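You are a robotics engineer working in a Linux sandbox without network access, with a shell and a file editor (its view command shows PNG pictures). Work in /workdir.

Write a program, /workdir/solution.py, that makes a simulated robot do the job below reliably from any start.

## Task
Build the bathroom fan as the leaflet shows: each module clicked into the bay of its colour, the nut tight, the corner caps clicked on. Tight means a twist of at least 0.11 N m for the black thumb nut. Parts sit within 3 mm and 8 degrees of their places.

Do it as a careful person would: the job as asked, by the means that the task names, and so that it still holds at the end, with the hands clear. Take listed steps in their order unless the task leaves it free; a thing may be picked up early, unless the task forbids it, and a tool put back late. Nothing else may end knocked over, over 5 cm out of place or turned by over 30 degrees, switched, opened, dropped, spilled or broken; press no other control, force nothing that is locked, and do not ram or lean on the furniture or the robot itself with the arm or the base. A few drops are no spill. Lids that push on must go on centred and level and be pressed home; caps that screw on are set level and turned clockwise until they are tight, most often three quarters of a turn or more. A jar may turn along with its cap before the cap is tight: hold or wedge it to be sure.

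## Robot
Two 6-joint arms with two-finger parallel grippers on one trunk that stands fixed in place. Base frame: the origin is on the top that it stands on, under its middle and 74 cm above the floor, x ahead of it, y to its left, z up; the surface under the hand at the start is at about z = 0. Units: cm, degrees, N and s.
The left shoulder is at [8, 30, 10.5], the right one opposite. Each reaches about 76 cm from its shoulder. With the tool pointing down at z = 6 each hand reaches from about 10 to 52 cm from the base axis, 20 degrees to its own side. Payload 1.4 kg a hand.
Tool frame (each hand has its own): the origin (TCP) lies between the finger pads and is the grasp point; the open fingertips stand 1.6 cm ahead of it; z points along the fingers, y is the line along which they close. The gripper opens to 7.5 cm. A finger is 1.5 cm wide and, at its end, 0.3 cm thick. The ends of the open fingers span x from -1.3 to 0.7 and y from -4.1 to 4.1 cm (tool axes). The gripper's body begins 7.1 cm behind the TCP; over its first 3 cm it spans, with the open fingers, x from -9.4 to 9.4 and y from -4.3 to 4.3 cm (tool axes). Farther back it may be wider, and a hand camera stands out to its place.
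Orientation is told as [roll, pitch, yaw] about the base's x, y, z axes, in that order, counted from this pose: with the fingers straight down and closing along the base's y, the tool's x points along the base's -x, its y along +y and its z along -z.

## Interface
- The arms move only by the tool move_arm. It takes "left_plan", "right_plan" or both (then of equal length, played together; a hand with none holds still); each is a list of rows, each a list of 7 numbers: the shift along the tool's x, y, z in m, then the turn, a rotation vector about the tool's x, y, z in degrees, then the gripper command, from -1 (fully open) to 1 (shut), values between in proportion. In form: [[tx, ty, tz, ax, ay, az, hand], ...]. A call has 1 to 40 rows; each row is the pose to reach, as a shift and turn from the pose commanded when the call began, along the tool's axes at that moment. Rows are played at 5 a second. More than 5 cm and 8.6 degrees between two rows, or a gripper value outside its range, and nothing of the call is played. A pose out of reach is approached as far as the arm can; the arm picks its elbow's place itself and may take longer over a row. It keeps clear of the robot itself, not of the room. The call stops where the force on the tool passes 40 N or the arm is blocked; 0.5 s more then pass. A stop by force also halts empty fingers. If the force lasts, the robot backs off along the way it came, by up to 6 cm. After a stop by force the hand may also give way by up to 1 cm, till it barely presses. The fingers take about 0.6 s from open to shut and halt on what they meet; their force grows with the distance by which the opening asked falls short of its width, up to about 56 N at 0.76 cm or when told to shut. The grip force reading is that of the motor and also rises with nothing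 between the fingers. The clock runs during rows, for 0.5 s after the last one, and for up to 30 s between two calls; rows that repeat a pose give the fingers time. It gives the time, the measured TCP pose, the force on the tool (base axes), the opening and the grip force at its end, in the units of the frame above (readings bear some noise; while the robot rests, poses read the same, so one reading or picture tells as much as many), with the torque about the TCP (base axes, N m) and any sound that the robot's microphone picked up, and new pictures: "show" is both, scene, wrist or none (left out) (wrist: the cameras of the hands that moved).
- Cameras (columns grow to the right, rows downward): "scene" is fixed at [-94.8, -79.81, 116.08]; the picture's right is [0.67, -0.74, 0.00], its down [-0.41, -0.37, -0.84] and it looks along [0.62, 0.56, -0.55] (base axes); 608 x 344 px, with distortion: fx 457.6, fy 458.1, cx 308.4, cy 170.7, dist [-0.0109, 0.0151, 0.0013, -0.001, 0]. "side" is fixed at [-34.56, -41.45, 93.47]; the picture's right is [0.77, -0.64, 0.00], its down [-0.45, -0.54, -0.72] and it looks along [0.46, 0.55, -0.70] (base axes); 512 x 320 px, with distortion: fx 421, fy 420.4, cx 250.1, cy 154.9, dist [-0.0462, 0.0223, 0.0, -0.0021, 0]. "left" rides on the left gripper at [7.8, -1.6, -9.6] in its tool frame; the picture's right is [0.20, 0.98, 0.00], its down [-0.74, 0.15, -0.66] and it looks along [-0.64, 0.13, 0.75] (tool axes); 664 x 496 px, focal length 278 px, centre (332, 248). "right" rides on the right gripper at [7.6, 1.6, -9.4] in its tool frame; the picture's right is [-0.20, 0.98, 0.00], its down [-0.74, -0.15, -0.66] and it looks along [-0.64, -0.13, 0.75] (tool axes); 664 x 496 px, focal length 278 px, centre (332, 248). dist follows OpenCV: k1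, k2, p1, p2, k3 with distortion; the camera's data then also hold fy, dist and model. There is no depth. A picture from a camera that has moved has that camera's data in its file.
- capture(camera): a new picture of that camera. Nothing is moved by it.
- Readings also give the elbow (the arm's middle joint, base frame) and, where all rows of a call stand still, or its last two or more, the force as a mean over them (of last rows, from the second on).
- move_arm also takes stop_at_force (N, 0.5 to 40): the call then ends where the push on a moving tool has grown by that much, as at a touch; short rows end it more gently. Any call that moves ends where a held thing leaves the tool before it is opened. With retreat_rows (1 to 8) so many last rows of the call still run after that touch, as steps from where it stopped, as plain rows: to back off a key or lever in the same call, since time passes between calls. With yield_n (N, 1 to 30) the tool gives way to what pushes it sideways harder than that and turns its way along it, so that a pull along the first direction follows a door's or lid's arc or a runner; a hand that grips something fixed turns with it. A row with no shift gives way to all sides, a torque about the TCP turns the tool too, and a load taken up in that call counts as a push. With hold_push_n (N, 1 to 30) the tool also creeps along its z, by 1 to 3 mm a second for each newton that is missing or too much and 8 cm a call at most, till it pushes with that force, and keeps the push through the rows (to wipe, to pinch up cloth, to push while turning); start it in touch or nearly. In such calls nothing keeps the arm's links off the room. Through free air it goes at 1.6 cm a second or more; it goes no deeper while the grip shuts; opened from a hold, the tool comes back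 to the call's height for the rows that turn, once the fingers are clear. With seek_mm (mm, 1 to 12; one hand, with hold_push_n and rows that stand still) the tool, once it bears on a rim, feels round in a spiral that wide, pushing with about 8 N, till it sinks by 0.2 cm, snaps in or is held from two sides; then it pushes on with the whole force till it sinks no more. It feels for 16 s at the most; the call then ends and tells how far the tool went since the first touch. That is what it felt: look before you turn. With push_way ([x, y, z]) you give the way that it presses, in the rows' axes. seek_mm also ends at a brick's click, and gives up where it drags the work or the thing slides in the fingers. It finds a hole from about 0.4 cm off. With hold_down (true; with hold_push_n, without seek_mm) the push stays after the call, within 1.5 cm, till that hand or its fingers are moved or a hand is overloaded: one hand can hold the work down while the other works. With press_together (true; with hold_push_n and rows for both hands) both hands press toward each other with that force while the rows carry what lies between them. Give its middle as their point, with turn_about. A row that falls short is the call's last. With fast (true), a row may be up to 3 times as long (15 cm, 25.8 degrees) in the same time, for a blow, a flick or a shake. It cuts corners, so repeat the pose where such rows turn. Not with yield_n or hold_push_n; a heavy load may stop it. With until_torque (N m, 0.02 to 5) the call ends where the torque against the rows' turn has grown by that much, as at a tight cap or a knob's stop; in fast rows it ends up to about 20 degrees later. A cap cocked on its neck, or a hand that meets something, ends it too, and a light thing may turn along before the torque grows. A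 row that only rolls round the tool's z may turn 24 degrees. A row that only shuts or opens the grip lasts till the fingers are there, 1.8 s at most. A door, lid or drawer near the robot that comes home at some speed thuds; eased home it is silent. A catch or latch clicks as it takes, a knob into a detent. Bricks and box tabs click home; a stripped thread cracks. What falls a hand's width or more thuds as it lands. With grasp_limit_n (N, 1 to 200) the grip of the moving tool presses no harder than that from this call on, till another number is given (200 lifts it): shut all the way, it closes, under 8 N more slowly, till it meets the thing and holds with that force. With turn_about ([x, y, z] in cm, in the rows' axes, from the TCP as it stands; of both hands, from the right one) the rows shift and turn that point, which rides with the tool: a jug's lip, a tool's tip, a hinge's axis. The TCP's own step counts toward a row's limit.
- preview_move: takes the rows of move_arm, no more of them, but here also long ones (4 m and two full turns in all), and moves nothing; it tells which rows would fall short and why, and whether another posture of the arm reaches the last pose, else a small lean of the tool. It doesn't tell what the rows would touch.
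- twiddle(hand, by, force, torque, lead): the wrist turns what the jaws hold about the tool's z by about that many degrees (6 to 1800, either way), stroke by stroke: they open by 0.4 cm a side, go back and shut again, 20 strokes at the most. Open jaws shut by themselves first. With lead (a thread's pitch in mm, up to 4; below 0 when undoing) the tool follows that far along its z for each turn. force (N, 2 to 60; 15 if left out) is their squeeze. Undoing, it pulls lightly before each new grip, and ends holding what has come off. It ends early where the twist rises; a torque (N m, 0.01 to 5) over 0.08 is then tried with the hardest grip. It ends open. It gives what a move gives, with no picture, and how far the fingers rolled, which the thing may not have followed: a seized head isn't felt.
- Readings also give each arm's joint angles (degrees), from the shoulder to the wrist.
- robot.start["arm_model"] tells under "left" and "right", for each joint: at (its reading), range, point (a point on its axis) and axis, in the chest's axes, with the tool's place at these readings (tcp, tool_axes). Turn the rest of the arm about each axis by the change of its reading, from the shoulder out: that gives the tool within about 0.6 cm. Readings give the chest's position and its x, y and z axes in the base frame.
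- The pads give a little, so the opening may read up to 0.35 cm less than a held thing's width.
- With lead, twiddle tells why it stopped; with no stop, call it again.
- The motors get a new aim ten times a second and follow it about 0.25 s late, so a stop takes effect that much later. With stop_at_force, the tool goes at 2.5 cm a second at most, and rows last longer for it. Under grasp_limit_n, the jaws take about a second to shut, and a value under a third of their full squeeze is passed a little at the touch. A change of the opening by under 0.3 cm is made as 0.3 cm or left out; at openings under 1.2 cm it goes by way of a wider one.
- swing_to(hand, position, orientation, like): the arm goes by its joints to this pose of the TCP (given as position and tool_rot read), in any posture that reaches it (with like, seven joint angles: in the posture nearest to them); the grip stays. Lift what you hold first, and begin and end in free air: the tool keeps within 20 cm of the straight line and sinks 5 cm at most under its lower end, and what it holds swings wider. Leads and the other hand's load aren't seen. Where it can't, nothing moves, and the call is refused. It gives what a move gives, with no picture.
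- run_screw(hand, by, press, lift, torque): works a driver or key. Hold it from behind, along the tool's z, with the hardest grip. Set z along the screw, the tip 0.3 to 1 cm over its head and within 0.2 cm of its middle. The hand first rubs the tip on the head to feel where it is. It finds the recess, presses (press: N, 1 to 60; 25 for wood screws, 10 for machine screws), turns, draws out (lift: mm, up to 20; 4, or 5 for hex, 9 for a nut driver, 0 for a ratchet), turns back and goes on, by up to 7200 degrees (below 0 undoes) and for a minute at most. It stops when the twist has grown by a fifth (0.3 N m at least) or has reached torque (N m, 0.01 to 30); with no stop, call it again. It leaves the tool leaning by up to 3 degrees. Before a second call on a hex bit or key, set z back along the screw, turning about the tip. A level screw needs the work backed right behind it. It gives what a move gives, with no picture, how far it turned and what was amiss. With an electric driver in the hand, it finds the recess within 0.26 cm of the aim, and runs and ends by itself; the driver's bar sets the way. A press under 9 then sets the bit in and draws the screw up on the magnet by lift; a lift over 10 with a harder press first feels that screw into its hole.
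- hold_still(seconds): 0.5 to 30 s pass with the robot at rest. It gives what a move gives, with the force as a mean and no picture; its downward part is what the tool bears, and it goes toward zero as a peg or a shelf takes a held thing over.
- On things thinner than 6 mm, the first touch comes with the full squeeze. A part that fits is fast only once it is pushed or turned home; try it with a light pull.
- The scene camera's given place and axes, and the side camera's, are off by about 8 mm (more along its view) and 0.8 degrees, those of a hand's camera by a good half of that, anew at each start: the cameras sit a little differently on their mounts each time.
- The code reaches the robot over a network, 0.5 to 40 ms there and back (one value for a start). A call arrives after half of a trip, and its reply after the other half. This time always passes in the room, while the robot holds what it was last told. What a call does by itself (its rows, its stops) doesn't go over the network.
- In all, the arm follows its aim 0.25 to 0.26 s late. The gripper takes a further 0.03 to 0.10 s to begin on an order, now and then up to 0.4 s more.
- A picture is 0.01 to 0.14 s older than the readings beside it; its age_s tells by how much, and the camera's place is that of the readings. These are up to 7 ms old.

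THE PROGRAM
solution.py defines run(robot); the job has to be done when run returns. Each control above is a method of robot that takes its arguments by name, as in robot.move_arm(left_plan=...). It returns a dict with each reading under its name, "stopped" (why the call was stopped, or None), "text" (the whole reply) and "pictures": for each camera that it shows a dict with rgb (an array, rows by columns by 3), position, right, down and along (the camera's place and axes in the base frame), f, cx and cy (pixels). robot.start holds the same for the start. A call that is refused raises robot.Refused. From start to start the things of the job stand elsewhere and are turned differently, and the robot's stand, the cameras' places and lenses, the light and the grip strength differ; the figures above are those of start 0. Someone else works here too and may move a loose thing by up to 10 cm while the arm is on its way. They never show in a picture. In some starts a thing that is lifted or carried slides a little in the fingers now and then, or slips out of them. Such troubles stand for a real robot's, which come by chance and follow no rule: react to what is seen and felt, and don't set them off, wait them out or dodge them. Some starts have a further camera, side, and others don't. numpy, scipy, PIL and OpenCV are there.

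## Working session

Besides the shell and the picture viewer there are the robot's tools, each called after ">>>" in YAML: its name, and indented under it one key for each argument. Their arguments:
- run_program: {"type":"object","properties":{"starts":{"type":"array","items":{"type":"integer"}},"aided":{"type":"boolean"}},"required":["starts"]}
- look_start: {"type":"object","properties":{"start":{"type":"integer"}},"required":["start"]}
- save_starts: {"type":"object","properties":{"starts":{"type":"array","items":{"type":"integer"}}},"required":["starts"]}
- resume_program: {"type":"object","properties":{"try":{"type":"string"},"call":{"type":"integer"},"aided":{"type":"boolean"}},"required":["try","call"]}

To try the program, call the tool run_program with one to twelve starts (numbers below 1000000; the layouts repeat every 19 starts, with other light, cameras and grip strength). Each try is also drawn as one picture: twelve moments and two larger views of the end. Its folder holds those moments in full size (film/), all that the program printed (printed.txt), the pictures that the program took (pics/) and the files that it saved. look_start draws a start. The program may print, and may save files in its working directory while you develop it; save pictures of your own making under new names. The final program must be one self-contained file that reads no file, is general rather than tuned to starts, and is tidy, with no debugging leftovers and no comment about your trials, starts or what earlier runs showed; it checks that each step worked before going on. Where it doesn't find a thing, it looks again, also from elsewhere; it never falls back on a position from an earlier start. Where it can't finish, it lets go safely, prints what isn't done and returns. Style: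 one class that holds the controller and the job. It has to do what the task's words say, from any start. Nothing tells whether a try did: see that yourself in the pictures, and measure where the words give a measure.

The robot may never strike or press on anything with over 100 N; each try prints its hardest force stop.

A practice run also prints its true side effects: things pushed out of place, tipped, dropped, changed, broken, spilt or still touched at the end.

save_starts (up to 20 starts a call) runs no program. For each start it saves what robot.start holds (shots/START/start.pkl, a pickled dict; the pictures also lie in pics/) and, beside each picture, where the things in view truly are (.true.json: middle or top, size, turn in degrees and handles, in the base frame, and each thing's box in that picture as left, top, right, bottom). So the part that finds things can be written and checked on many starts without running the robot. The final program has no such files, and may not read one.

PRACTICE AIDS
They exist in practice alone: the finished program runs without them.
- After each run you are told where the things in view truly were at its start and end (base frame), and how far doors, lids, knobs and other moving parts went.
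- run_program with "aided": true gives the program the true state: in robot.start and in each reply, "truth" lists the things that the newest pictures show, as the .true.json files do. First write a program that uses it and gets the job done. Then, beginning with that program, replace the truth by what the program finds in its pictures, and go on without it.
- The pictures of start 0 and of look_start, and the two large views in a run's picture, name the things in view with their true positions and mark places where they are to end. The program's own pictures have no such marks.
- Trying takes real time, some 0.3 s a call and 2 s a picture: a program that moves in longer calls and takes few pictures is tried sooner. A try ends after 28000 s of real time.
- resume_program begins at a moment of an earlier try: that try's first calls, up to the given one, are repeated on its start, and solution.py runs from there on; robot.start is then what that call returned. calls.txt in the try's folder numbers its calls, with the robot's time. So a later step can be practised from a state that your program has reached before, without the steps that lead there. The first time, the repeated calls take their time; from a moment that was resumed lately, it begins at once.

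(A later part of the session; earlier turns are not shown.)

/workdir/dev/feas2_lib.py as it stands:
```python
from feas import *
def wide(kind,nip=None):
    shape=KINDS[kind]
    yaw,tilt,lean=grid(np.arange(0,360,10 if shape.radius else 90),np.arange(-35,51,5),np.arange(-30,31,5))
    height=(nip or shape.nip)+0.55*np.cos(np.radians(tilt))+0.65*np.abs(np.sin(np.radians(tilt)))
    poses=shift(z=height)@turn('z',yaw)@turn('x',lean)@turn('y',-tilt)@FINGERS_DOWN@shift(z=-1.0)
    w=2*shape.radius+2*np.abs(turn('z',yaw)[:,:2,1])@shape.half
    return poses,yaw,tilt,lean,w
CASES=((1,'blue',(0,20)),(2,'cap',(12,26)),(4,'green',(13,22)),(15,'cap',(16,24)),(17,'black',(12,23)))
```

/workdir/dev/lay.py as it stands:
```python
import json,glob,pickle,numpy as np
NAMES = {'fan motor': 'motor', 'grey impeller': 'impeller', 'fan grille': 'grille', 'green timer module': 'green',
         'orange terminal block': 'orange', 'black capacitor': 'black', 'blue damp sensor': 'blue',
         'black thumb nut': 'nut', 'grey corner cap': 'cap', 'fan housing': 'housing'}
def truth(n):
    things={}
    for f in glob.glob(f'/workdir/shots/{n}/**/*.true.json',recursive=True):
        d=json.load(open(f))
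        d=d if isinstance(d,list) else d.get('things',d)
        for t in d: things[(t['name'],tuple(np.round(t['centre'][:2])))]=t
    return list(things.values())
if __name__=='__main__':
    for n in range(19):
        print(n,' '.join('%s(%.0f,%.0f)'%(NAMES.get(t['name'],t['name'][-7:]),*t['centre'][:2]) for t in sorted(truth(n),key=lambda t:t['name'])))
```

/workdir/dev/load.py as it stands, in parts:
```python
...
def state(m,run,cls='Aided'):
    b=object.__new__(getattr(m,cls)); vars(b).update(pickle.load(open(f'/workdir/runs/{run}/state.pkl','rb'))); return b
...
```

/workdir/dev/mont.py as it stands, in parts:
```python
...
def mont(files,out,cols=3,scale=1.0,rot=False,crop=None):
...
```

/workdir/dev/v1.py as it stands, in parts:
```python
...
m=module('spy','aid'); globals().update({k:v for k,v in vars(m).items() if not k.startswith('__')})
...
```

```bash
cd /workdir; cat src/c_see.py; cat dev/spy.py dev/sum.py; cat dev/feas6.py; python3 dev/lay.py | head -40
```

```text
    # ------------------------------------------------------------------ fitting shapes to pictures

    def view_of(self, arm, reply):
        """A hand camera's picture with the readings that go with it."""
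        picture = reply["pictures"][arm.name]
        rgb = np.asarray(picture["rgb"], np.float32)
        return self.placed(Record(arm=arm, posture=arm.posture, width=arm.width, load=arm.load, f=picture["f"],
                                  centre=np.array([picture["cx"], picture["cy"]]) - 0.5, rgb=rgb, image=self.vivid(rgb)))

    @staticmethod
    def vivid(rgb):
        """The picture with its shadows lifted and its colours made stronger, so that faint edges show."""
        lifted = 255 * (rgb / 255) ** 0.7
        return 2 * lifted - lifted.mean(2, keepdims=True)

    def placed(self, view):
        view.tool = self.tool(view.arm, view.posture)
        view.camera = view.tool @ self.true_mount(view.arm)
        return view

    def fixed_view(self, picture):
        """A picture of a fixed camera, freed of its distortion."""
        centre = np.array([picture["cx"], picture["cy"]]) - 0.5
        lens = np.array([[picture["f"], 0, centre[0]], [0, picture.get("fy", picture["f"]), centre[1]], [0, 0, 1]])
        rgb = cv2.undistort(np.asarray(picture["rgb"], np.float32), lens, np.array(picture.get("dist", [0.0] * 5)))
        return Record(arm=None, camera=self.stated_camera(picture), f=picture["f"], centre=centre, rgb=rgb)

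    @staticmethod
    def pixels(view, points):
        inside = (points - view.camera[:3, 3]) @ view.camera[:3, :3]
        return view.f * inside[..., :2] / np.maximum(inside[..., 2:], 0.01) + view.centre

    @staticmethod
    def sample(image, pixels):
        flat = pixels.reshape(-1, 2).astype(np.float32)
        rows = np.resize(flat, (-(-len(flat) // 1000), 1000, 2))
        values = cv2.remap(image, rows, None, cv2.INTER_LINEAR, borderMode=cv2.BORDER_REPLICATE)
        return values.reshape((-1,) + image.shape[2:])[:len(flat)].reshape(pixels.shape[:-1] + image.shape[2:])

    @staticmethod
    def in_frame(view, pixels, margin=3):
        return ((pixels > margin) & (pixels < np.array(view.rgb.shape[1::-1]) - 1 - margin)).all(-1)

    @staticmethod
    def drum_edges(eye, radius, top, rims, sign=0):
        """The edges of an upright cylinder; its far rim, near rim and foot, if given, have radii of their own."""
        facing, across = np.arctan2(eye[1], eye[0]), np.arccos(min(radius / np.hypot(*eye[:2]), 0.9))
        edges = [arc([0, 0, top], rims[0], 24, sign, facing + np.pi, np.pi - across),
                 arc([0, 0, top], rims[1], 12, 0, facing, across)]
        edges += [arc([0, 0, 0], foot, 14, sign, facing, 0.9 * across) for foot in rims[2:]]
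        for side in (1, -1) if across > 0.7 else ():
            x, y = radius * np.cos(facing + side * across), radius * np.sin(facing + side * across)
            edges.append(line([x, y, top - 1.3], [x, y, top], 4, side * sign))
        return edges

    @staticmethod
    def box_edges(eye, centre, half, top, sign=0, chamfer=0.0):
        """The outline of a box."""
        edges = []
        upper, lower = list(sides(centre, half, top)), list(sides(centre, half - chamfer, 0))
        facing = [(eye - start) @ outward > 0 for start, _, outward in upper]
        for k in range(4):
            start, end, _ = lower[k] if facing[k] else upper[k]
            edges.append(line(start, end, int(4 * np.linalg.norm(end - start)) + 2, sign))
            if facing[k] != facing[k - 1]:
                edges.append(line(lower[k][0], upper[k][0], 4, sign if facing[k - 1] else -sign, 0.25))
        return edges

    @staticmethod
    def past_drum(eye, points, radius, top):
        """Which points beside an upright cylinder the eye sees past it."""
        way = points + (eye - points) * np.linspace(0, 1, 12)[:, None, None] * (top - points[:, 2:]) / (eye[2] - points[:, 2:])
        return (np.hypot(way[..., 0], way[..., 1]) > radius).all(0)

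    def motor_edges(self, eye):
        facing, across = np.arctan2(eye[1], eye[0]), np.arccos(min(2.06 / np.hypot(*eye[:2]), 0.9))
        edges = self.drum_edges(eye, 2.08, 3.55, (1.99, 2.02, 2.06))
        edges += [arc([0, 0, z], 2.07, 16, 0, facing, 0.85 * across) for z in COPPER_BAND]
        for side in (1, -1):
            lug = np.vstack(self.box_edges(eye, np.array([side * LUG.middle, 0]), LUG.half, LUG.top, 1))
            edges.append(lug[self.past_drum(eye, lug[:, :3], 2.0, 3.6)])
        return edges

    def housing_edges(self, eye):
        edges = [line(start, end, 26, -1, 0.2) for start, end, _ in sides(0, 8, PLATE)]
        fitted = [part.kind for part in self.parts if part.fitted]
        for name, centre in BAYS.items():
            half = np.array(KINDS[name].half)
            for (start, end, outward), (outer_start, outer_end, _) in zip(sides(centre, half + 0.035, BAY_WALL),
                                                                          sides(centre, half + 0.224, BAY_WALL)):
                towards = (eye - start) @ outward
                if towards < -0.5:
                    edges.append(line(outer_start, outer_end, 5, -1))
                if name not in fitted and towards > 0.5:
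                    edges.append(line(start, end, 8, 1, 0.2))
                elif name not in fitted:
                    edges.append(line(start - [0, 0, 0.47], end - [0, 0, 0.47], 4, 1, 0.35))
        facing = np.arctan2(eye[1], eye[0])
        edges.append(arc([0, 0, PLATE], 4.6, 30, 1, facing, 1.4))
        if "motor" not in fitted:
            deep = np.vstack([arc([0, 0, 1.13], 4.6, 24, 1, facing + np.pi, 1.2)]
                             + [arc([0, 0, CUP_RIM], radius, 16, sign, middle, 1.25)
                                for radius, sign in ((2.44, -1), (2.11, 1)) for middle in (np.pi / 2, -np.pi / 2)])
            at_rim = eye + (deep[:, :3] - eye) * (eye[2] - PLATE) / (eye[2] - deep[:, 2:3])
            edges.append(deep[np.hypot(at_rim[:, 0], at_rim[:, 1]) < 4.45])
        return edges

    @staticmethod
    def grille_edges(eye):
        edges = [line(start, end, 20, -1, 0.1) for start, end, outward in sides(0, 8, GRILLE_FACE)
                 if (eye - start) @ outward < 0]
        edges += [line(start, end, 10, 0, 0.1) for start, end, outward in sides(0, 8, GRILLE_FACE)
                  if (eye - start) @ outward >= 0]
        for half, sign in ((5.15, 1), (4.65, -1), (4.2, 1), (3.75, -1), (3.3, 1), (2.85, -1)):
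            for start, end, outward in sides(0, half, GRILLE_FACE):
                if sign * (eye - start) @ outward > 0:
                    middle = (start + end) / 2
                    edges += [line(start, middle, 5, sign, 0.2), line(middle, end, 5, sign, 0.2)]
        return edges

    def edges(self, kind, eye):
        """Samples on the edges that a thing shows to an eye placed so in the thing's own frame."""
        if kind == "housing":
            return np.vstack(self.housing_edges(eye))
        if kind == "grille":
            return np.vstack(self.grille_edges(eye))
        if kind == "motor":
            return np.vstack(self.motor_edges(eye))
        if kind == "impeller":
            near = np.arctan2(eye[1], eye[0])
            return np.vstack(self.drum_edges(eye, 1.62, 2.4, (1.6, 1.6))
                             + [arc([0, 0, 2.4], 0.465, 7, 1, near, 1.4), arc([0, 0, 2.4], 0.37, 7, 1, near + np.pi, 1.4)])
        if kind == "nut":
            return np.vstack(self.drum_edges(eye, 1.1, 1.4, (1.07, 1.065, 1.01), 1))
        if kind == "cap":
            return np.vstack(self.drum_edges(eye, 0.775, 1.4, (0.758, 0.773, 0.73)))
        return np.vstack(self.box_edges(eye, 0, np.array(KINDS[kind].half) - 0.025, KINDS[kind].top, int(kind == "black"), 0.03))

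    def turned_to_lugs(self, view, pose):
        """The motor's pose, turned so that its lugs lie where the view is darkest."""
        yaws = np.arange(0, 360, 2.0)
        face = np.stack(grid([2.2, 2.4], [-0.1, 0.1], [0.3, 0.7, 1.1]), 1)
        points = carried(turn("z", yaws), face).reshape(-1, 3)
        seen = self.past_drum(np.linalg.solve(pose, view.camera[:, 3])[:3], points, 2.1, 3.6)
        points = carried(pose, points)
        seen &= self.unhidden(view.camera[:3, 3], points, [hull_planes(carried(view.tool, corners))
                                                           for corners in self.hand_solids(view.width)])
        shade = np.log(self.sample(view.rgb, self.pixels(view, points)).max(1) + 8)
        darkness = np.where(seen, np.median(shade[seen]) - shade - 0.3, 0).reshape(2, len(yaws) // 2, -1).sum((0, 2))
        return pose @ turn("z", yaws[np.argmax(darkness)])

    @staticmethod
    def hand_solids(width):
        """The hand as convex bodies in the tool's frame."""
        (tip, knee, shoulder), back = FINGER_FRONT, FINGER_BACK
        pieces = [[tip, knee, back[0], back[1], back[0] + [0, 0.2, 0], back[1] + [0, 0.5, 0]],
                  [knee, shoulder, back[1], back[3], back[1] + [0, 0.5, 0], back[3] + [0, 2.2, 0],
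                   [0.7, 2.5, -7.0], [-5.5, 2.5, -7.0]]]
        solids = [np.stack(grid([-7.8, 0.9], [-4.9, 4.9], [-11.0, -6.1]), 1)]
        for piece, side in itertools.product(pieces, (1, -1)):
            corners = np.vstack([piece, np.multiply(piece, [1, 0, 1])])
            solids.append((corners + [0, width / 2, 0]) * [1, side, 1])
        return solids

    def screens(self, view, subject):
        """The planes of the convex bodies that may hide a thing in a view."""
        solids = [carried(view.tool, corners) for corners in self.hand_solids(view.width)]
        for thing in self.parts + [self.housing]:
            held = view.load is not None and view.load.part is thing
            pose = view.tool @ view.load.pose if held else thing.pose
            if pose is None or thing is subject or (view.load is not None and view.load.part is subject):
                continue
            if thing is self.housing and subject.fitted:
                continue
            if thing.fitted or held or thing is self.housing or thing.kind in ("motor", "grille"):
                solids += [carried(pose, block_corners(block)) for block in BLOCKS[thing.kind]]
        return [hull_planes(corners) for corners in solids]

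    @staticmethod
    def unhidden(eye, points, screens, margin=0.06):
        """Which points the eye sees past all the bodies."""
        seen, rays = np.ones(len(points), bool), points - eye
        for planes in screens:
            rate = rays @ planes[:, :3].T
            when = (margin - planes[:, :3] @ eye - planes[:, 3]) / np.where(np.abs(rate) < 1e-9, 1e-9, rate)
            enters = np.where(rate < 0, when, -np.inf).max(1)
            leaves = np.where(rate >= 0, when, np.inf).min(1)
            seen &= ~((enters < leaves) & (enters < 1) & (leaves > 0))
        return seen

    def visible_edges(self, view, thing, pose, screens):
        """The edge samples that the view shows, and their share of all."""
        edges = self.edges(thing.kind, np.linalg.solve(pose, view.camera[:, 3])[:3])
        if view.load is not None and view.load.part is thing:
            edges = np.vstack([edges, view.load.lettering])
        points = carried(pose, edges[:, :3])
        seen = self.in_frame(view, self.pixels(view, points)) & self.unhidden(view.camera[:3, 3], points, screens)
        return edges[seen], seen.mean()

    def projected(self, view, edges, pose):
        """The samples' places in the picture and their normals there."""
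        pixels = self.pixels(view, carried(pose, edges[:, :3]))
        along = self.pixels(view, carried(pose, edges[:, :3] + 0.01 * edges[:, 3:6])) - pixels
        along /= np.linalg.norm(along, axis=-1, keepdims=True) + 1e-12
        return pixels, along[..., ::-1] * [-1, 1]

    @staticmethod
    def pixel_slopes(view, edges, pose, normals):
        """How far each sample moves along its normal for a twist of the pose."""
        points = carried(pose, edges[:, :3])
        inside = (points - view.camera[:3, 3]) @ view.camera[:3, :3]
        slope = np.c_[normals, -(normals * inside[:, :2]).sum(1) / inside[:, 2]] * view.f / inside[:, 2:]
        slope = slope @ view.camera[:3, :3].T
        return np.c_[slope, np.radians(np.cross(points - pose[:3, 3], slope))]

    @staticmethod
    def edge_maps(image, slack):
        """The strength of edges within so many pixels: rising in 16 directions, then either way in 8."""
        smooth = cv2.GaussianBlur(image, (0, 0), 0.9)
        dx, dy = (cv2.Sobel(smooth, -1, k, 1 - k, ksize=1) for k in (1, 0))
        slopes = [dx * float(np.cos(angle)) + dy * float(np.sin(angle)) for angle in np.arange(8) * np.pi / 8]
        sizes = np.sqrt([cv2.transform(slope * slope, np.ones((1, 3))) for slope in slopes])
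        strength = np.maximum(sizes - np.roll(sizes, 4, 0), 0)
        strength /= strength + 20
        rising = np.array([cv2.transform(slope, np.ones((1, 3))) >= 0 for slope in slopes])
        disc = cv2.getStructuringElement(cv2.MORPH_ELLIPSE, (2 * slack + 1,) * 2)
        return np.array([cv2.blur(cv2.dilate(layer, disc), (slack | 1, slack | 1))
                         for layer in (*(strength * rising), *(strength * ~rising), *strength)])

    def best_match(self, view, edges, poses, slack):
        """The one of many poses at which the edges lie best on the picture's."""
        pixels, normals = self.projected(view, edges, poses)
        pixels = np.clip(pixels.round().astype(int), 0, np.array(view.rgb.shape[1::-1]) - 1)
        low, high = np.maximum(pixels.min((0, 1)) - 4, 0), pixels.max((0, 1)) + 5
        maps = self.edge_maps(view.image[low[1]:high[1], low[0]:high[0]], slack)
        way = np.round(np.arctan2(normals[..., 1], normals[..., 0]) * 8 / np.pi).astype(int) + 8 * (edges[:, 6] < 0)
        layer = np.where(edges[:, 6] == 0, 16 + way % 8, way % 16)
        return poses[np.argmax(maps[layer, pixels[..., 1] - low[1], pixels[..., 0] - low[0]].mean(1))]

    def search(self, view, edges, pose, doubt):
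        """Looks for the edges, from coarse to fine, in all directions in which the pose is in doubt."""
        edges = edges[::1 + len(edges) // 120]
        slopes, root = self.pixel_slopes(view, edges, pose, self.projected(view, edges, pose)[1]), np.linalg.cholesky(doubt)
        _, sizes, axes = np.linalg.svd(slopes @ root / len(edges) ** 0.5, full_matrices=False)
        reach = 2.8 * sizes
        while reach.max() > 1.6:
            step = next(step for step in 1.2 ** np.arange(1, 40) if np.prod(2 * (reach / step).round() + 1) < 6000)
            counts = (reach / step).round()
            offsets = np.stack(grid(*[np.arange(-count, count + 1) for count in counts]), 1) * step / (sizes + 1e-9)
            twists = offsets[np.linalg.norm(offsets, axis=1) < 4.2] @ axes @ root.T
            poses = shift(*(pose[:3, 3] + twists[:, :3]).T)
            poses[:, :3, :3] = Rotation.from_rotvec(twists[:, 3:], degrees=True).as_matrix() @ pose[:3, :3]
            pose, reach = self.best_match(view, edges, poses, int(0.75 * step)), np.minimum(reach, 1.1 * step)
< truncated lines 254-287 >
...(contrast > 9)
        return Record(pose=pose, information=np.linalg.inv(np.linalg.inv(known)[:6, :6]) - prior[:6, :6],
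                      quality=agree.mean(), count=agree.sum(), view=view)

    def match(self, view, thing, expected, doubt):
        """The best fit of a thing's shape near its expected pose; None if too little of it is in view."""
        screens, pose = self.screens(view, thing), expected
        for reaches in (None, (3, 2), (1.5, 1.5)):
            edges, share = self.visible_edges(view, thing, pose, screens)
            if len(edges) < 14:
                return None
            if reaches is None:
                pose = self.search(view, edges, pose, doubt)
            else:
                fit = self.refine(view, edges, pose, expected, doubt, reaches)
                pose, fit.share = fit.pose, share
        return fit

    # ------------------------------------------------------------------ calibration

    def sensitivity(self, view, point):
        """How a point seen in a view moves with the unknowns of its arm, and its doubt from the joints' play."""
        joints = self.jacobian(view.arm, view.posture, point)
        slide, axes = np.eye(6, 3), view.tool[:3, :3]
        full = np.zeros((6, len(self.estimate)))
        full[:, view.arm.unknowns] = np.hstack([
            slide, hinge_twists(np.eye(3)[:2], view.arm.base[:3, 3], point), joints,
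            joints[:, 1:4] * self.levers(view.posture), slide @ axes, hinge_twists(axes.T, view.camera[:3, 3], point)])
        return full, (joints * JOINT_PLAY ** 2) @ joints.T + np.diag([0.02] * 3 + [0.05] * 3) ** 2

    def doubt_about(self, view, thing, pose):
        """The covariance of the twist by which a view shows a standing thing off its true pose."""
        slope, play = self.sensitivity(view, pose[:3, 3])
        if thing is self.housing:
            slope[[0, 1, 5], [0, 1, 2]] = -1
        return slope @ self.covariance @ slope.T + play

    def calibrate(self, fit=None, thing=None):
        """Adds a sighting, and fits the housing's place and the arms' errors to all sightings."""
        if fit is not None:
            noise = np.linalg.inv(fit.information + np.diag([1e-2] * 3 + [1e-3] * 3))
            self.sightings.append(Record(view=Record(arm=fit.view.arm, posture=fit.view.posture), thing=thing,
                                         relative=np.linalg.solve(fit.view.camera, fit.pose), noise=noise))
        prior = np.diag(np.r_[[1e-3] * 3, ARM_DOUBT ** -2, ARM_DOUBT ** -2])
        for _ in range(3 if len(self.sightings) < 8 else 1):
            information, pull = prior.copy(), -prior @ np.r_[0, 0, 0, self.estimate[3:]]
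            for arm in self.arms:
                mount = slice(arm.unknowns.stop - 6, arm.unknowns.stop)
                for found, weight in arm.fingers:
                    information[mount, mount] += weight / len(arm.fingers) ** 0.5
                    pull[mount] += weight @ (found - self.estimate[mount]) / len(arm.fingers) ** 0.5
                at_home = self.placed(Record(arm=arm, posture=arm.home))
                slope = self.sensitivity(at_home, at_home.tool[:3, 3])[0][:3]
                slope[:, mount] = 0
                information += slope.T @ slope / HOME_DOUBT ** 2
                pull += slope.T @ (self.chain(arm.base, arm.home)[-1] - at_home.tool)[:3, 3] / HOME_DOUBT ** 2
            for sighting in self.sightings:
                pose = self.placed(sighting.view).camera @ sighting.relative
                slope, play = self.sensitivity(sighting.view, pose[:3, 3])
                if sighting.thing is self.housing:
                    slope[[0, 1, 5], [0, 1, 2]] = -1
                    error, rows = twist_between(pose, self.housing.pose), list(range(6))
                else:
                    error = twist_between(pose, shift(z=-pose[2, 3]) @ upright(pose))
                    rows = [2, 3, 4] if sighting.thing.kind == "grille" else [2]
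                weight = np.linalg.inv((sighting.noise + play)[np.ix_(rows, rows)])
                if sighting is not self.sightings[-1]:
                    weight /= 1 + error[rows] @ weight @ error[rows] / (4 * len(rows))
                information += slope[rows].T @ weight @ slope[rows]
                pull += slope[rows].T @ weight @ error[rows]
            self.covariance = np.linalg.inv(information)
            self.estimate = self.estimate + self.covariance @ pull
            if self.housing.pose is not None:
                self.housing.pose = shift(*self.estimate[:2]) @ turn("z", self.estimate[2])
        for part in self.parts:
            if part.fitted:
                part.pose = self.housing.pose @ part.seat

    def measure_fingers(self, view):
        """Finds how the camera sits on the hand from the outline of the wide open fingers."""
        if len(view.arm.fingers) > 2:
            return None
        edges = []
        for side in (1, -1):
            front, back = ((points + [0, FULL_OPENING / 2, 0]) * [1, side, 1] for points in (FINGER_FRONT, FINGER_BACK))
            edges += [line(front[0], front[1], 14, -side, 0.1), line(front[1], front[2], 14, -side, 0.1),
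                      line(back[0], front[0] - [0, 0.25 * side, 0], 4, -side, 0.25), line(back[1], back[0], 8, -side)]
        edges = np.vstack(edges)
        arm = view.arm
        in_tool = Record(**{**vars(view), "camera": arm.mount})
        at_camera, doubt = shift(*arm.mount[:3, 3]), np.diag(ARM_DOUBT[14:] ** 2)
        edges[:, :3] -= arm.mount[:3, 3]
        fit = self.refine(in_tool, edges, self.search(in_tool, edges, at_camera, 2 * doubt), at_camera, doubt, (3, 2, 1.5), 0)
        if fit.quality > 0.6:
            weight = np.linalg.inv(np.linalg.inv(fit.information + 1e-3 * np.eye(6)) + np.diag([.03] * 3 + [.3] * 3) ** 2)
            arm.fingers.append((-twist_between(at_camera, fit.pose), weight))
            self.calibrate()
            self.placed(view)
        return fit

    def sight_housing(self, view):
        """Looks for the housing in a view, learns from it, and gives the fit or None."""
        if any(sighting.thing is self.housing for sighting in self.sightings):
            guesses = [(self.housing.pose, 2 * self.doubt_about(view, self.housing, self.housing.pose))]
        else:
            guesses = [(pose, np.diag([0.8, 0.8, 1.5, 2.5, 2.5, 3.0]) ** 2) for score, pose in self.spot_bays(view) if score > 1.3]
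        for pose, doubt in guesses:
            fit = self.match(view, self.housing, pose, doubt)
            if fit and fit.quality > 0.65 and fit.count > (60 if self.sightings else 130):
                if not self.sightings:
                    self.housing.pose = shift(*fit.pose[:2, 3]) @ turn("z", heading(fit.pose))
                    self.estimate[:3] = *fit.pose[:2, 3], heading(fit.pose)
                self.calibrate(fit, self.housing)
                return fit
        return None
import pickle, time, traceback
np.set_printoptions(precision=2, suppress=True, linewidth=220)
NAMES = {'fan motor': 'motor', 'grey impeller': 'impeller', 'fan grille': 'grille', 'green timer module': 'green',
         'orange terminal block': 'orange', 'black capacitor': 'black', 'blue damp sensor': 'blue',
         'black thumb nut': 'nut', 'grey corner cap': 'cap', 'fan housing': 'housing'}


class Spy:
    def __init__(self, robot):
        self.robot, self.start, self.Refused, self.n = robot, robot.start, robot.Refused, 0
        self.log = [('start', {}, self.strip(robot.start))]
        self.truth, self.clock = robot.start.get('truth'), 0
        self.housing0 = (self.true('housing') or [None])[0]

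    @staticmethod
    def strip(reply):
        out = dict(reply)
        out['pictures'] = {k: {a: b for a, b in p.items() if a != 'rgb'} for k, p in (reply.get('pictures') or {}).items()}
        return out

    def __getattr__(self, name):
        def call(**kw):
            self.n += 1
            try:
                reply = getattr(self.robot, name)(**kw)
            except self.Refused as e:
                self.log.append((name, kw, str(e)))
                print('  #%d REFUSED %s %s' % (self.n, name, str(e)[:200]))
                raise
            self.log.append((name, kw, self.strip(reply)))
            self.clock = reply.get('clock', self.clock)
            if reply.get('truth'):
                self.truth = reply['truth']
                self.housing0 = self.housing0 or (self.true('housing') or [None])[0]
            extra = [l for l in reply['text'].splitlines() if not l.startswith(('clock', 'left_', 'right_', 'chest', 'picture', 'head pan', 'left joints allow', 'right joints allow'))]
            if name not in ('capture', 'preview_move') and any(l.strip() for l in extra) and self.chatty(extra):
                print('  #%d %s: %s' % (self.n, name, ' | '.join(extra)[:400]))
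            return reply
        return call

    def chatty(self, extra):
        return True

    def save(self):
        pickle.dump(self.log, open('log.pkl', 'wb'))

    def true(self, kind):
        return [t for t in self.truth or [] if NAMES.get(t['name']) == kind]
#!/usr/bin/env python3
"""sum.py RUN: one line a part"""
import sys,glob,re
for d in sorted(glob.glob(f'/workdir/runs/{sys.argv[1]}*')):
    L=open(d+'/dev.txt').read().splitlines()
    out=[]; cur='survey:%d'%sum(' survey ' in l for l in L)
    for l in L:
        m=re.match(r'#(\d+) ===== pick (\w+) (\w)\w+ cost (\S+) tilt (\S+)',l)
        if m: out.append(cur); cur=f'#{m[1]} {m[2]}/{m[3]} c{m[4]} t{m[5]}:'
        elif 'bear' in l:
            m=re.search(r'F(\d+) c(\S+)',l); cur+='o' if float(m[2])>0 else 'P' if int(m[1])>=8 else '.'
        elif 'SLIDE' in l: cur+='~'
        elif 'heard' in l or 'Setback' in l or 'STUCK' in l or 'DONE' in l or 'REFUSED' in l or 'Error' in l or 'move_arm:' in l:
            l=re.sub(r'\s+',' ',l.strip())
            cur+='!' if l.endswith('heard: snap') else ' ['+l.replace('move_arm: ','')[:int(sys.argv[2]) if len(sys.argv)>2 else 70]+'] '
    out.append(cur)
    print(d.split('/')[-1],' | '.join(out))
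from feas2_lib import *
for n,kind,xy in CASES:
    b=setup(n); p=min((p for p in b.parts if p.pose is not None),key=lambda p:np.linalg.norm(p.pose[:2,3]-xy))
    for q in b.parts:
        if q.kind==kind: break
        q.pose,q.fitted=b.housing.pose@q.seat,True
    for arm in b.arms: arm.parked=arm.posture*[0,1,1,1,1,1]+[arm.side*60,0,0,0,0,0]
    yaw,tilt,lean=grid(np.arange(0,360,10),np.arange(-40,61,5),span(45,5))
    R=turn('z',yaw)@turn('x',lean)@turn('y',-tilt)@FINGERS_DOWN
    tip=np.c_[np.clip(-8*R[:,2,0],-.55,.55),np.clip(-4*R[:,2,1],-.2,.2),np.full(len(R),1.55)]
    poses=shift(*p.pose[:2,3],KINDS[kind].top)@R@shift(*-tip.T)
    for arm in b.arms:
        P=b.posture_for(arm,poses); ok=np.flatnonzero(b.leeway(arm,P)>3)
        r=b.clearance(arm,P[ok],0,[p]); sc=np.min([r.fingers,r.body,r.own-0.15],0)
        sl=180-np.degrees(np.arccos(R[ok,2,2]))
        for L in (20,35,60):
            s=np.flatnonzero(sl<=L)
            if not len(s): continue
            k=s[np.argmax(sc[s])]; j=ok[k]
            print(n,kind,arm.name,L,(sc[s]>0.2).sum(),'yaw %d tilt %d lean %d fingers %.1f body %.1f own %.1f'%(yaw[j],tilt[j],lean[j],r.fingers[k],r.body[k],r.own[k]),P[j])
0 black(12,6) nut(8,16) blue(29,-13)  carton(52,-27) grille(33,47) housing(26,25) motor(16,43) green(18,-9) cap(18,6) cap(26,2) cap(30,3) cap(28,12) impeller(20,63) leaflet(58,19) orange(31,7)
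1 black(40,5) nut(38,12) blue(0,20)  carton(52,-27) grille(27,51) housing(26,25) motor(12,14) green(42,34) cap(40,0) cap(14,-1) cap(26,3) cap(14,8) impeller(22,71) leaflet(59,24) orange(33,5)
2 black(28,9) nut(21,0) blue(38,-8)  carton(52,-27) grille(32,46) housing(26,25) motor(16,54) green(12,14) cap(42,24) cap(34,13) cap(12,26) cap(38,11) impeller(31,62) leaflet(57,25) orange(23,-15)
3 black(42,18) nut(37,12) blue(21,1)  carton(52,-27) grille(41,49) housing(26,25) green(24,9) cap(40,-12) cap(39,23) cap(36,-9) cap(27,-7) impeller(23,58) leaflet(62,27) orange(38,4)
4 black(15,12) nut(23,12) blue(6,11)  carton(52,-27) grille(38,46) housing(26,25) motor(26,63) green(13,22) cap(44,24) cap(40,27) cap(36,9) cap(29,3) impeller(15,57) leaflet(61,23) orange(14,-13)
5 black(48,5) nut(12,12) blue(4,13) grille(58,-10) housing(35,4) motor(42,18) green(21,14) cap(4,-8) cap(40,-9) cap(22,1) cap(16,24) impeller(58,12) leaflet(37,-35) orange(30,-16)
6 black(19,3) nut(23,9) blue(29,-10)  carton(52,-27) grille(31,46) housing(26,25) motor(47,57) green(27,4) cap(34,5) cap(40,13) cap(33,-4) cap(14,8) impeller(13,70) leaflet(57,15) orange(40,-2)
7 black(21,4) nut(28,3) blue(24,10)  carton(52,-27) grille(36,49) housing(26,25) motor(35,64) green(38,1) cap(39,-4) cap(35,38) cap(34,-1) cap(25,-6) impeller(14,46) leaflet(57,37) orange(43,32)
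8 black(25,8) nut(42,10) blue(35,10)  carton(52,-27) grille(34,46) housing(26,25) motor(16,53) green(42,30) cap(41,-2) cap(45,-1) cap(2,13) cap(28,-4) impeller(22,66) leaflet(56,25) orange(43,16)
9 black(33,-16) nut(12,-34) blue(12,-21) grille(33,-52) housing(27,-29) motor(53,-36) green(21,-13) cap(26,-15) cap(15,-15) cap(24,-9) cap(30,-7) impeller(55,-63) leaflet(1,-53) orange(39,-18)
10 black(29,10) nut(36,12) blue(20,6)  carton(52,-27) grille(33,46) housing(26,25) motor(40,26) green(39,17) cap(11,4) cap(20,-14) cap(44,-10) cap(48,6) impeller(13,60) leaflet(62,34) orange(38,-1)
11 black(31,-10) nut(24,21) blue(2,9) grille(59,-5) housing(35,4) motor(44,19) green(37,16) cap(41,-11) cap(17,-17) cap(26,-13) cap(16,20) impeller(51,17) orange(8,-3)
12 black(41,29) nut(40,22) blue(29,8)  carton(52,-27) grille(34,47) housing(26,25) motor(3,43) green(28,3) cap(37,12) cap(39,5) cap(21,-3) cap(36,-2) impeller(21,66) leaflet(57,27) orange(30,-3)
13 black(40,23) nut(7,14) blue(36,8)  carton(52,-27) grille(35,48) housing(26,25) motor(18,47) green(17,-10) cap(29,11) cap(39,-16) cap(12,-3) cap(22,6) impeller(31,65) leaflet(62,13) orange(23,11)
14 black(26,4) nut(44,8) blue(23,-2)  carton(52,-27) grille(37,50) housing(26,25) motor(22,63) green(45,20) cap(14,19) cap(32,-0) cap(39,6) cap(41,27) impeller(13,54) leaflet(61,25) orange(31,12)
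15 black(9,18) nut(23,-2) blue(33,10)  carton(52,-27) grille(34,48) housing(26,25) motor(16,47) green(30,-4) cap(16,24) cap(32,6) cap(24,11) cap(23,2) impeller(25,68) leaflet(59,23) orange(45,-6)
16 nut(13,13) blue(28,6)  carton(52,-27) grille(41,47) housing(26,25) motor(43,25) green(47,10) cap(16,-10) cap(23,9) cap(40,17) cap(48,4) impeller(20,51) leaflet(63,19) orange(19,1)
17 black(12,23) nut(25,-13) blue(42,25)  carton(52,-27) grille(27,48) housing(26,25) motor(14,46) green(20,-13) cap(31,-11) cap(42,34) cap(42,20) cap(25,6) impeller(21,67) leaflet(59,30) orange(16,5)
18 black(12,-1) nut(42,23) blue(17,-6)  carton(52,-27) grille(40,52) housing(26,25) motor(42,32) green(33,-5) cap(37,13) cap(30,10) cap(26,5) cap(39,-11) impeller(13,56) leaflet(58,15) orange(28,1)
```

```bash
cd /workdir; ls runs | tail -20; python3 dev/sum.py 022 90; d=$(ls -d runs/022*start2* 2>/dev/null || ls -d runs/022*); echo $d; cat dev/v4.py; cat dev/ed.py
```

```text
015_start0
016_start0
017_start0
018_start0
019_start0
020_start0
021_start0
022_start1
022_start2
022_start3
022_start5
023_start1
024_start0
025_start15
026_start0
027_start0
028_start0
029_start0
030_start0
031_start0
022_start1 survey:19 | #50 motor/l c1.1 t0:~.o.P | #70 impeller/l c2.2 t5:....P | #91 nut/l c0.8 t0:~.~.P | #418 blue/l c3.8 t5: | #419 blue/l c3.9 t0: | #420 blue/l c5.0 t5: | #421 blue/l c5.0 t5: | #422 blue/l c5.0 t0: | #423 blue/l c5.3 t10: | #424 blue/l c3.6 t5: | #425 blue/l c3.7 t0: | #426 blue/l c3.7 t10: | #427 blue/l c3.6 t5: | #428 blue/l c3.7 t0: | #429 blue/l c3.8 t10: | #430 blue/l c3.6 t5: | #431 blue/l c3.7 t0: | #432 blue/l c3.8 t10: | #433 blue/l c3.7 t5: | #434 blue/l c3.8 t0: | #435 blue/l c3.8 t10: | #436 blue/l c3.7 t5: | #437 blue/l c3.8 t0: | #438 blue/l c3.8 t10: | #439 blue/l c3.6 t5: |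 #440 blue/l c3.7 t0: | #441 blue/l c3.8 t10: [STUCK no arm can get the blue part to its place] 
022_start2 survey:22 | #57 motor/l c0.8 t0:..P | #78 impeller/l c0.3 t0:....P | #99 nut/l c0.1 t0:~..P | #424 blue/l c3.0 t15:..P!P | #446 black/l c0.2 t0:...P!P | #470 orange/l c2.3 t0:...PP!P [#492 heard: pop]  | #494 green/l c1.0 t0: [Setback: the green part isn't where it was]  | #500 green/l c1.7 t0: | #501 green/l c1.9 t0: | #502 green/l c2.1 t5:..o.PP!P | #527 grille/l c1.0 t0:.o.P | #547 cap/l c8.4 t5:.o.!P | #567 cap/l c6.1 t10:~~..!P | #589 cap/l c4.3 t5:~..!P | #608 cap/l c9.8 t10: | #609 cap/l c9.9 t10: | #610 cap/l c10.8 t10: | #611 cap/l c9.7 t10: | #612 cap/l c10.0 t10: | #613 cap/l c10.1 t10: | #614 cap/l c9.7 t10: | #615 cap/l c10.1 t10: | #616 cap/l c10.5 t10: | #617 cap/l c9.8 t10: | #618 cap/l c10.9 t10: | #619 cap/l c11.3 t10: | #620 cap/l c9.7 t10: | #621 cap/l c9.9 t10: | #622 cap/l c10.1 t10: | #623 cap/l c9.6 t10: | #624 cap/l c10.0 t10: | #625 cap/l c10.5 t10: | #628 cap/l c12.2 t10: | #629 cap/l c12.4 t10: | #630 cap/l c13.6 t10: | #631 cap/l c14.2 t10: | #632 cap/l c9.8 t10: | #633 cap/l c9.9 t10: | #634 cap/l c10.8 t10: | #635 cap/l c9.7 t10: | #636 cap/l c10.0 t10: | #637 cap/l c10.1 t10: | #638 cap/l c9.7 t10: | #639 cap/l c10.1 t10: | #640 cap/l c10.5 t10: | #641 cap/l c9.8 t10: | #642 cap/l c10.9 t10: | #643 cap/l c11.3 t10: | #644 cap/l c9.7 t10: | #645 cap/l c9.9 t10: | #646 cap/l c10.1 t10: | #647 cap/l c9.6 t10: | #648 cap/l c10.0 t10: | #649 cap/l c10.5 t10: [STUCK no arm can get the cap part to its place] 
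022_start3 survey:23 | #60 motor/l c1.1 t0:.o..P | #80 impeller/l c1.7 t5:....P | #101 nut/l c0.2 t0:..P | #427 blue/l c0.3 t0:..o.P!P | #451 black/l c2.7 t0: [Setback: no clear way leads on]  [Setback: no clear way leads on]  [Setback: no clear way leads on]  [Setback: no clear way leads on]  [Setback: no clear way leads on]  [Setback: no clear way leads on]  [Setback: no clear way leads on]  [Setback: no clear way leads on]  [STUCK the black part couldn't be put in] 
022_start5 survey:20 | #49 motor/l c0.7 t0:..P | #67 impeller/l c4.4 t25:~.oo..P | #88 nut/l c1.2 t0:.~.P | #415 blue/l c0.9 t0:..PP!P | #438 black/l c7.0 t10: [Setback: the black part isn't where it was]  | #449 black/l c6.9 t25:..PPPP..PPPP [#490 stops so far: 1 | stopped in row 17 (left hand): the arm was blocked (hand on somethi]  [#491 stops so far: 1]  [#492 stops so far: 1]  [#493 stops so far: 1]  [#494 stops so far: 1]  [#495 stops so far: 1]  [Setback: the black part isn't held as it should be]  [#496 stops so far: 1]  [#498 stops so far: 1]  [Setback: the black part isn't held as it should be]  [#499 stops so far: 1]  [#501 stops so far: 1]  [Setback: the black part isn't held as it should be]  [#502 stops so far: 1]  [#504 stops so far: 1]  [Setback: the black part isn't held as it should be]  [#505 stops so far: 1]  [#507 stops so far: 1]  [Setback: the black part isn't held as it should be]  [#508 stops so far: 1]  [#510 stops so far: 1]  [Setback: the black part isn't held as it should be]  [#511 stops so far: 1]  [#513 stops so far: 1]  [Setback: the black part isn't held as it should be]  [STUCK the black part couldn't be put in] 
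runs/022_start2
from v1 import *
def ready(b,v):
    v.rgb=cv2.imdecode(v.png,1).astype(np.float32); v.image=b.vivid(v.rgb); return b.placed(v)
def around(b,v,size=330,gamma=0.6,pts=None,half=3.0):
    px=b.pixels(v,carried(v.tool,np.array([[0,0,1.5]])))[0]; h=half*v.f/14; k=size/2/h
    M=np.array([[-k,0,size/2+k*px[0]],[0,-k,size/2+k*px[1]]])
    im=cv2.warpAffine((255*(v.rgb[...,::-1]/255.)**gamma).astype(np.uint8),M,(size,size),flags=cv2.INTER_CUBIC)
    if pts is not None:
        for p in b.pixels(v,pts)@M[:,:2].T+M[:,2]: cv2.circle(im,tuple(np.round(p*8).astype(int)),6,(0,0,255),-1,cv2.LINE_AA,3)
    cv2.putText(im,str(v.n),(3,14),0,0.5,(0,0,255),1)
    return im
if __name__=='__main__':
    b=state(m,sys.argv[1]); lo,hi=map(int,sys.argv[2:4]); ims=[]
    for v in b.kept:
        if lo<=v.n<=hi:
            ready(b,v); pts=None
            if v.load:
                pose=v.tool@v.load.pose
                e,_=b.visible_edges(v,v.load.part,pose,b.screens(v,v.load.part)); pts=carried(pose,e[:,:3])
            ims.append(around(b,v,pts=pts,half=float(sys.argv[4]) if len(sys.argv)>4 else 3.0))
    mont(ims[:12],'/workdir/viz/m.png',4)
def sub(path, old, new):
    path = '/workdir/' + path
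    s = open(path).read(); assert s.count(old) == 1, (path, old[:70], s.count(old)); open(path, 'w').write(s.replace(old, new))
def between(path, start, end, new):
    path = '/workdir/' + path
    s = open(path).read(); assert s.count(start) == 1, (path, start, s.count(start)); a = s.index(start)
    b = s.index(end, a + 1) if end else len(s)
    open(path, 'w').write(s[:a] + new + s[b:])
H, I, B, C, D, E, F = ('src/%s.py' % n for n in 'a_head a_init b_arm c_see d_chart e_find f_job'.split())
```

```bash
cd /workdir; grep -n -A14 "#494 =====" runs/022_start2/dev.txt | cut -c1-200; grep -n -A10 "#438 =====" runs/022_start5/dev.txt | cut -c1-200; cd dev; python3 - <<'E'
from v4 import *
ims=[]
for run,ns in (('022_start2',(495,496,497,498)),('022_start5',(439,440,441,442,443,444))):
    b=state(m,run)
    for v in b.kept:
        if v.n in ns:
            im=cv2.imdecode(v.png,1)[...,::-1].copy(); im=im[::-1,::-1].copy(); cv2.putText(im,str(v.n),(5,20),0,0.7,(0,0,255),2); ims.append(cv2.resize(im,None,fx=.7,fy=.7))
    del b
mont(ims[:6],'/workdir/viz/m.png',3)
E
```

```text
460:#494 ===== pick green left cost 1.0 tilt 0 w 1.8 t=844 [12.8  13.47] -> [33.3  24.72  7.4 ]
461-#496 green q0.00 n0 off 0.04 -0.05 0.00 0.0 0.0 -0.1
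462-Setback: the green part isn't where it was
463-#500 survey left [-67. -24. 113.  83. -17.   1.] cam [ 4. 22. 25.] miss ['green']
464-#500 green q0.93 n57 off -0.22 -0.11 0.01 0.0 -0.0 -38.9
465-#500 green q0.32 n20 off -0.15 0.65 0.01 0.0 -0.0 -43.1
466-#500 green q0.43 n26 off -0.39 1.56 0.00 0.0 0.0 -9.1
467-#500 green q0.33 n20 off 0.16 0.27 -0.01 -0.0 -0.0 30.9
468-#500 green q0.84 n51 off 0.09 0.26 0.00 0.0 0.0 20.7
469-#500 green q0.85 n52 off 0.09 0.26 0.00 -0.0 0.0 -9.2
470-   FOUND green q0.93 err [-0.22 -0.12] z 0.01 yaw err 0.4
471-#500 ===== pick green left cost 1.7 tilt 0 w 1.8 t=853 [ 4.6  13.77] -> [33.3  24.72  7.4 ]
472-#501 ===== pick green left cost 1.9 tilt 0 w 1.8 t=853 [ 4.6  13.77] -> [33.3  24.72  7.4 ]
473-#502 ===== pick green left cost 2.1 tilt 5 w 1.8 t=853 [ 4.6  13.77] -> [33.3  24.72  7.4 ]
474-#504 green q0.98 n60 off 0.02 -0.10 0.00 -0.0 0.0 -0.3
404:#438 ===== pick black left cost 7.0 tilt 10 w 1.8 t=754 [48.69  4.98] -> [41.28  3.33  7.4 ]
405-#440 black q1.00 n17 off -0.27 -0.06 -0.03 0.0 -0.0 2.5
406-#443 black q0.00 not in view
407-Setback: the black part isn't where it was
408-#447 survey left [-35.  30.  55.  82.   8.  22.] cam [29.  7. 24.] miss ['black']
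409-#449 survey left [-21.  52.  36.  77. -11.  39.] cam [42.  5. 19.] miss ['black']
410-#449 black q0.69 n27 off -0.65 -0.38 0.00 0.0 0.0 -21.7
411-#449 black q0.76 n37 off 0.07 -0.03 -0.05 0.1 0.0 38.5
412-#449 black q0.76 n37 off 0.07 -0.03 -0.05 0.1 0.0 8.6
413-#449 black q0.76 n37 off 0.07 -0.03 -0.05 0.1 -0.0 -21.2
414-#449 black q0.67 n26 off -0.65 -0.38 0.01 0.0 0.0 37.8
```

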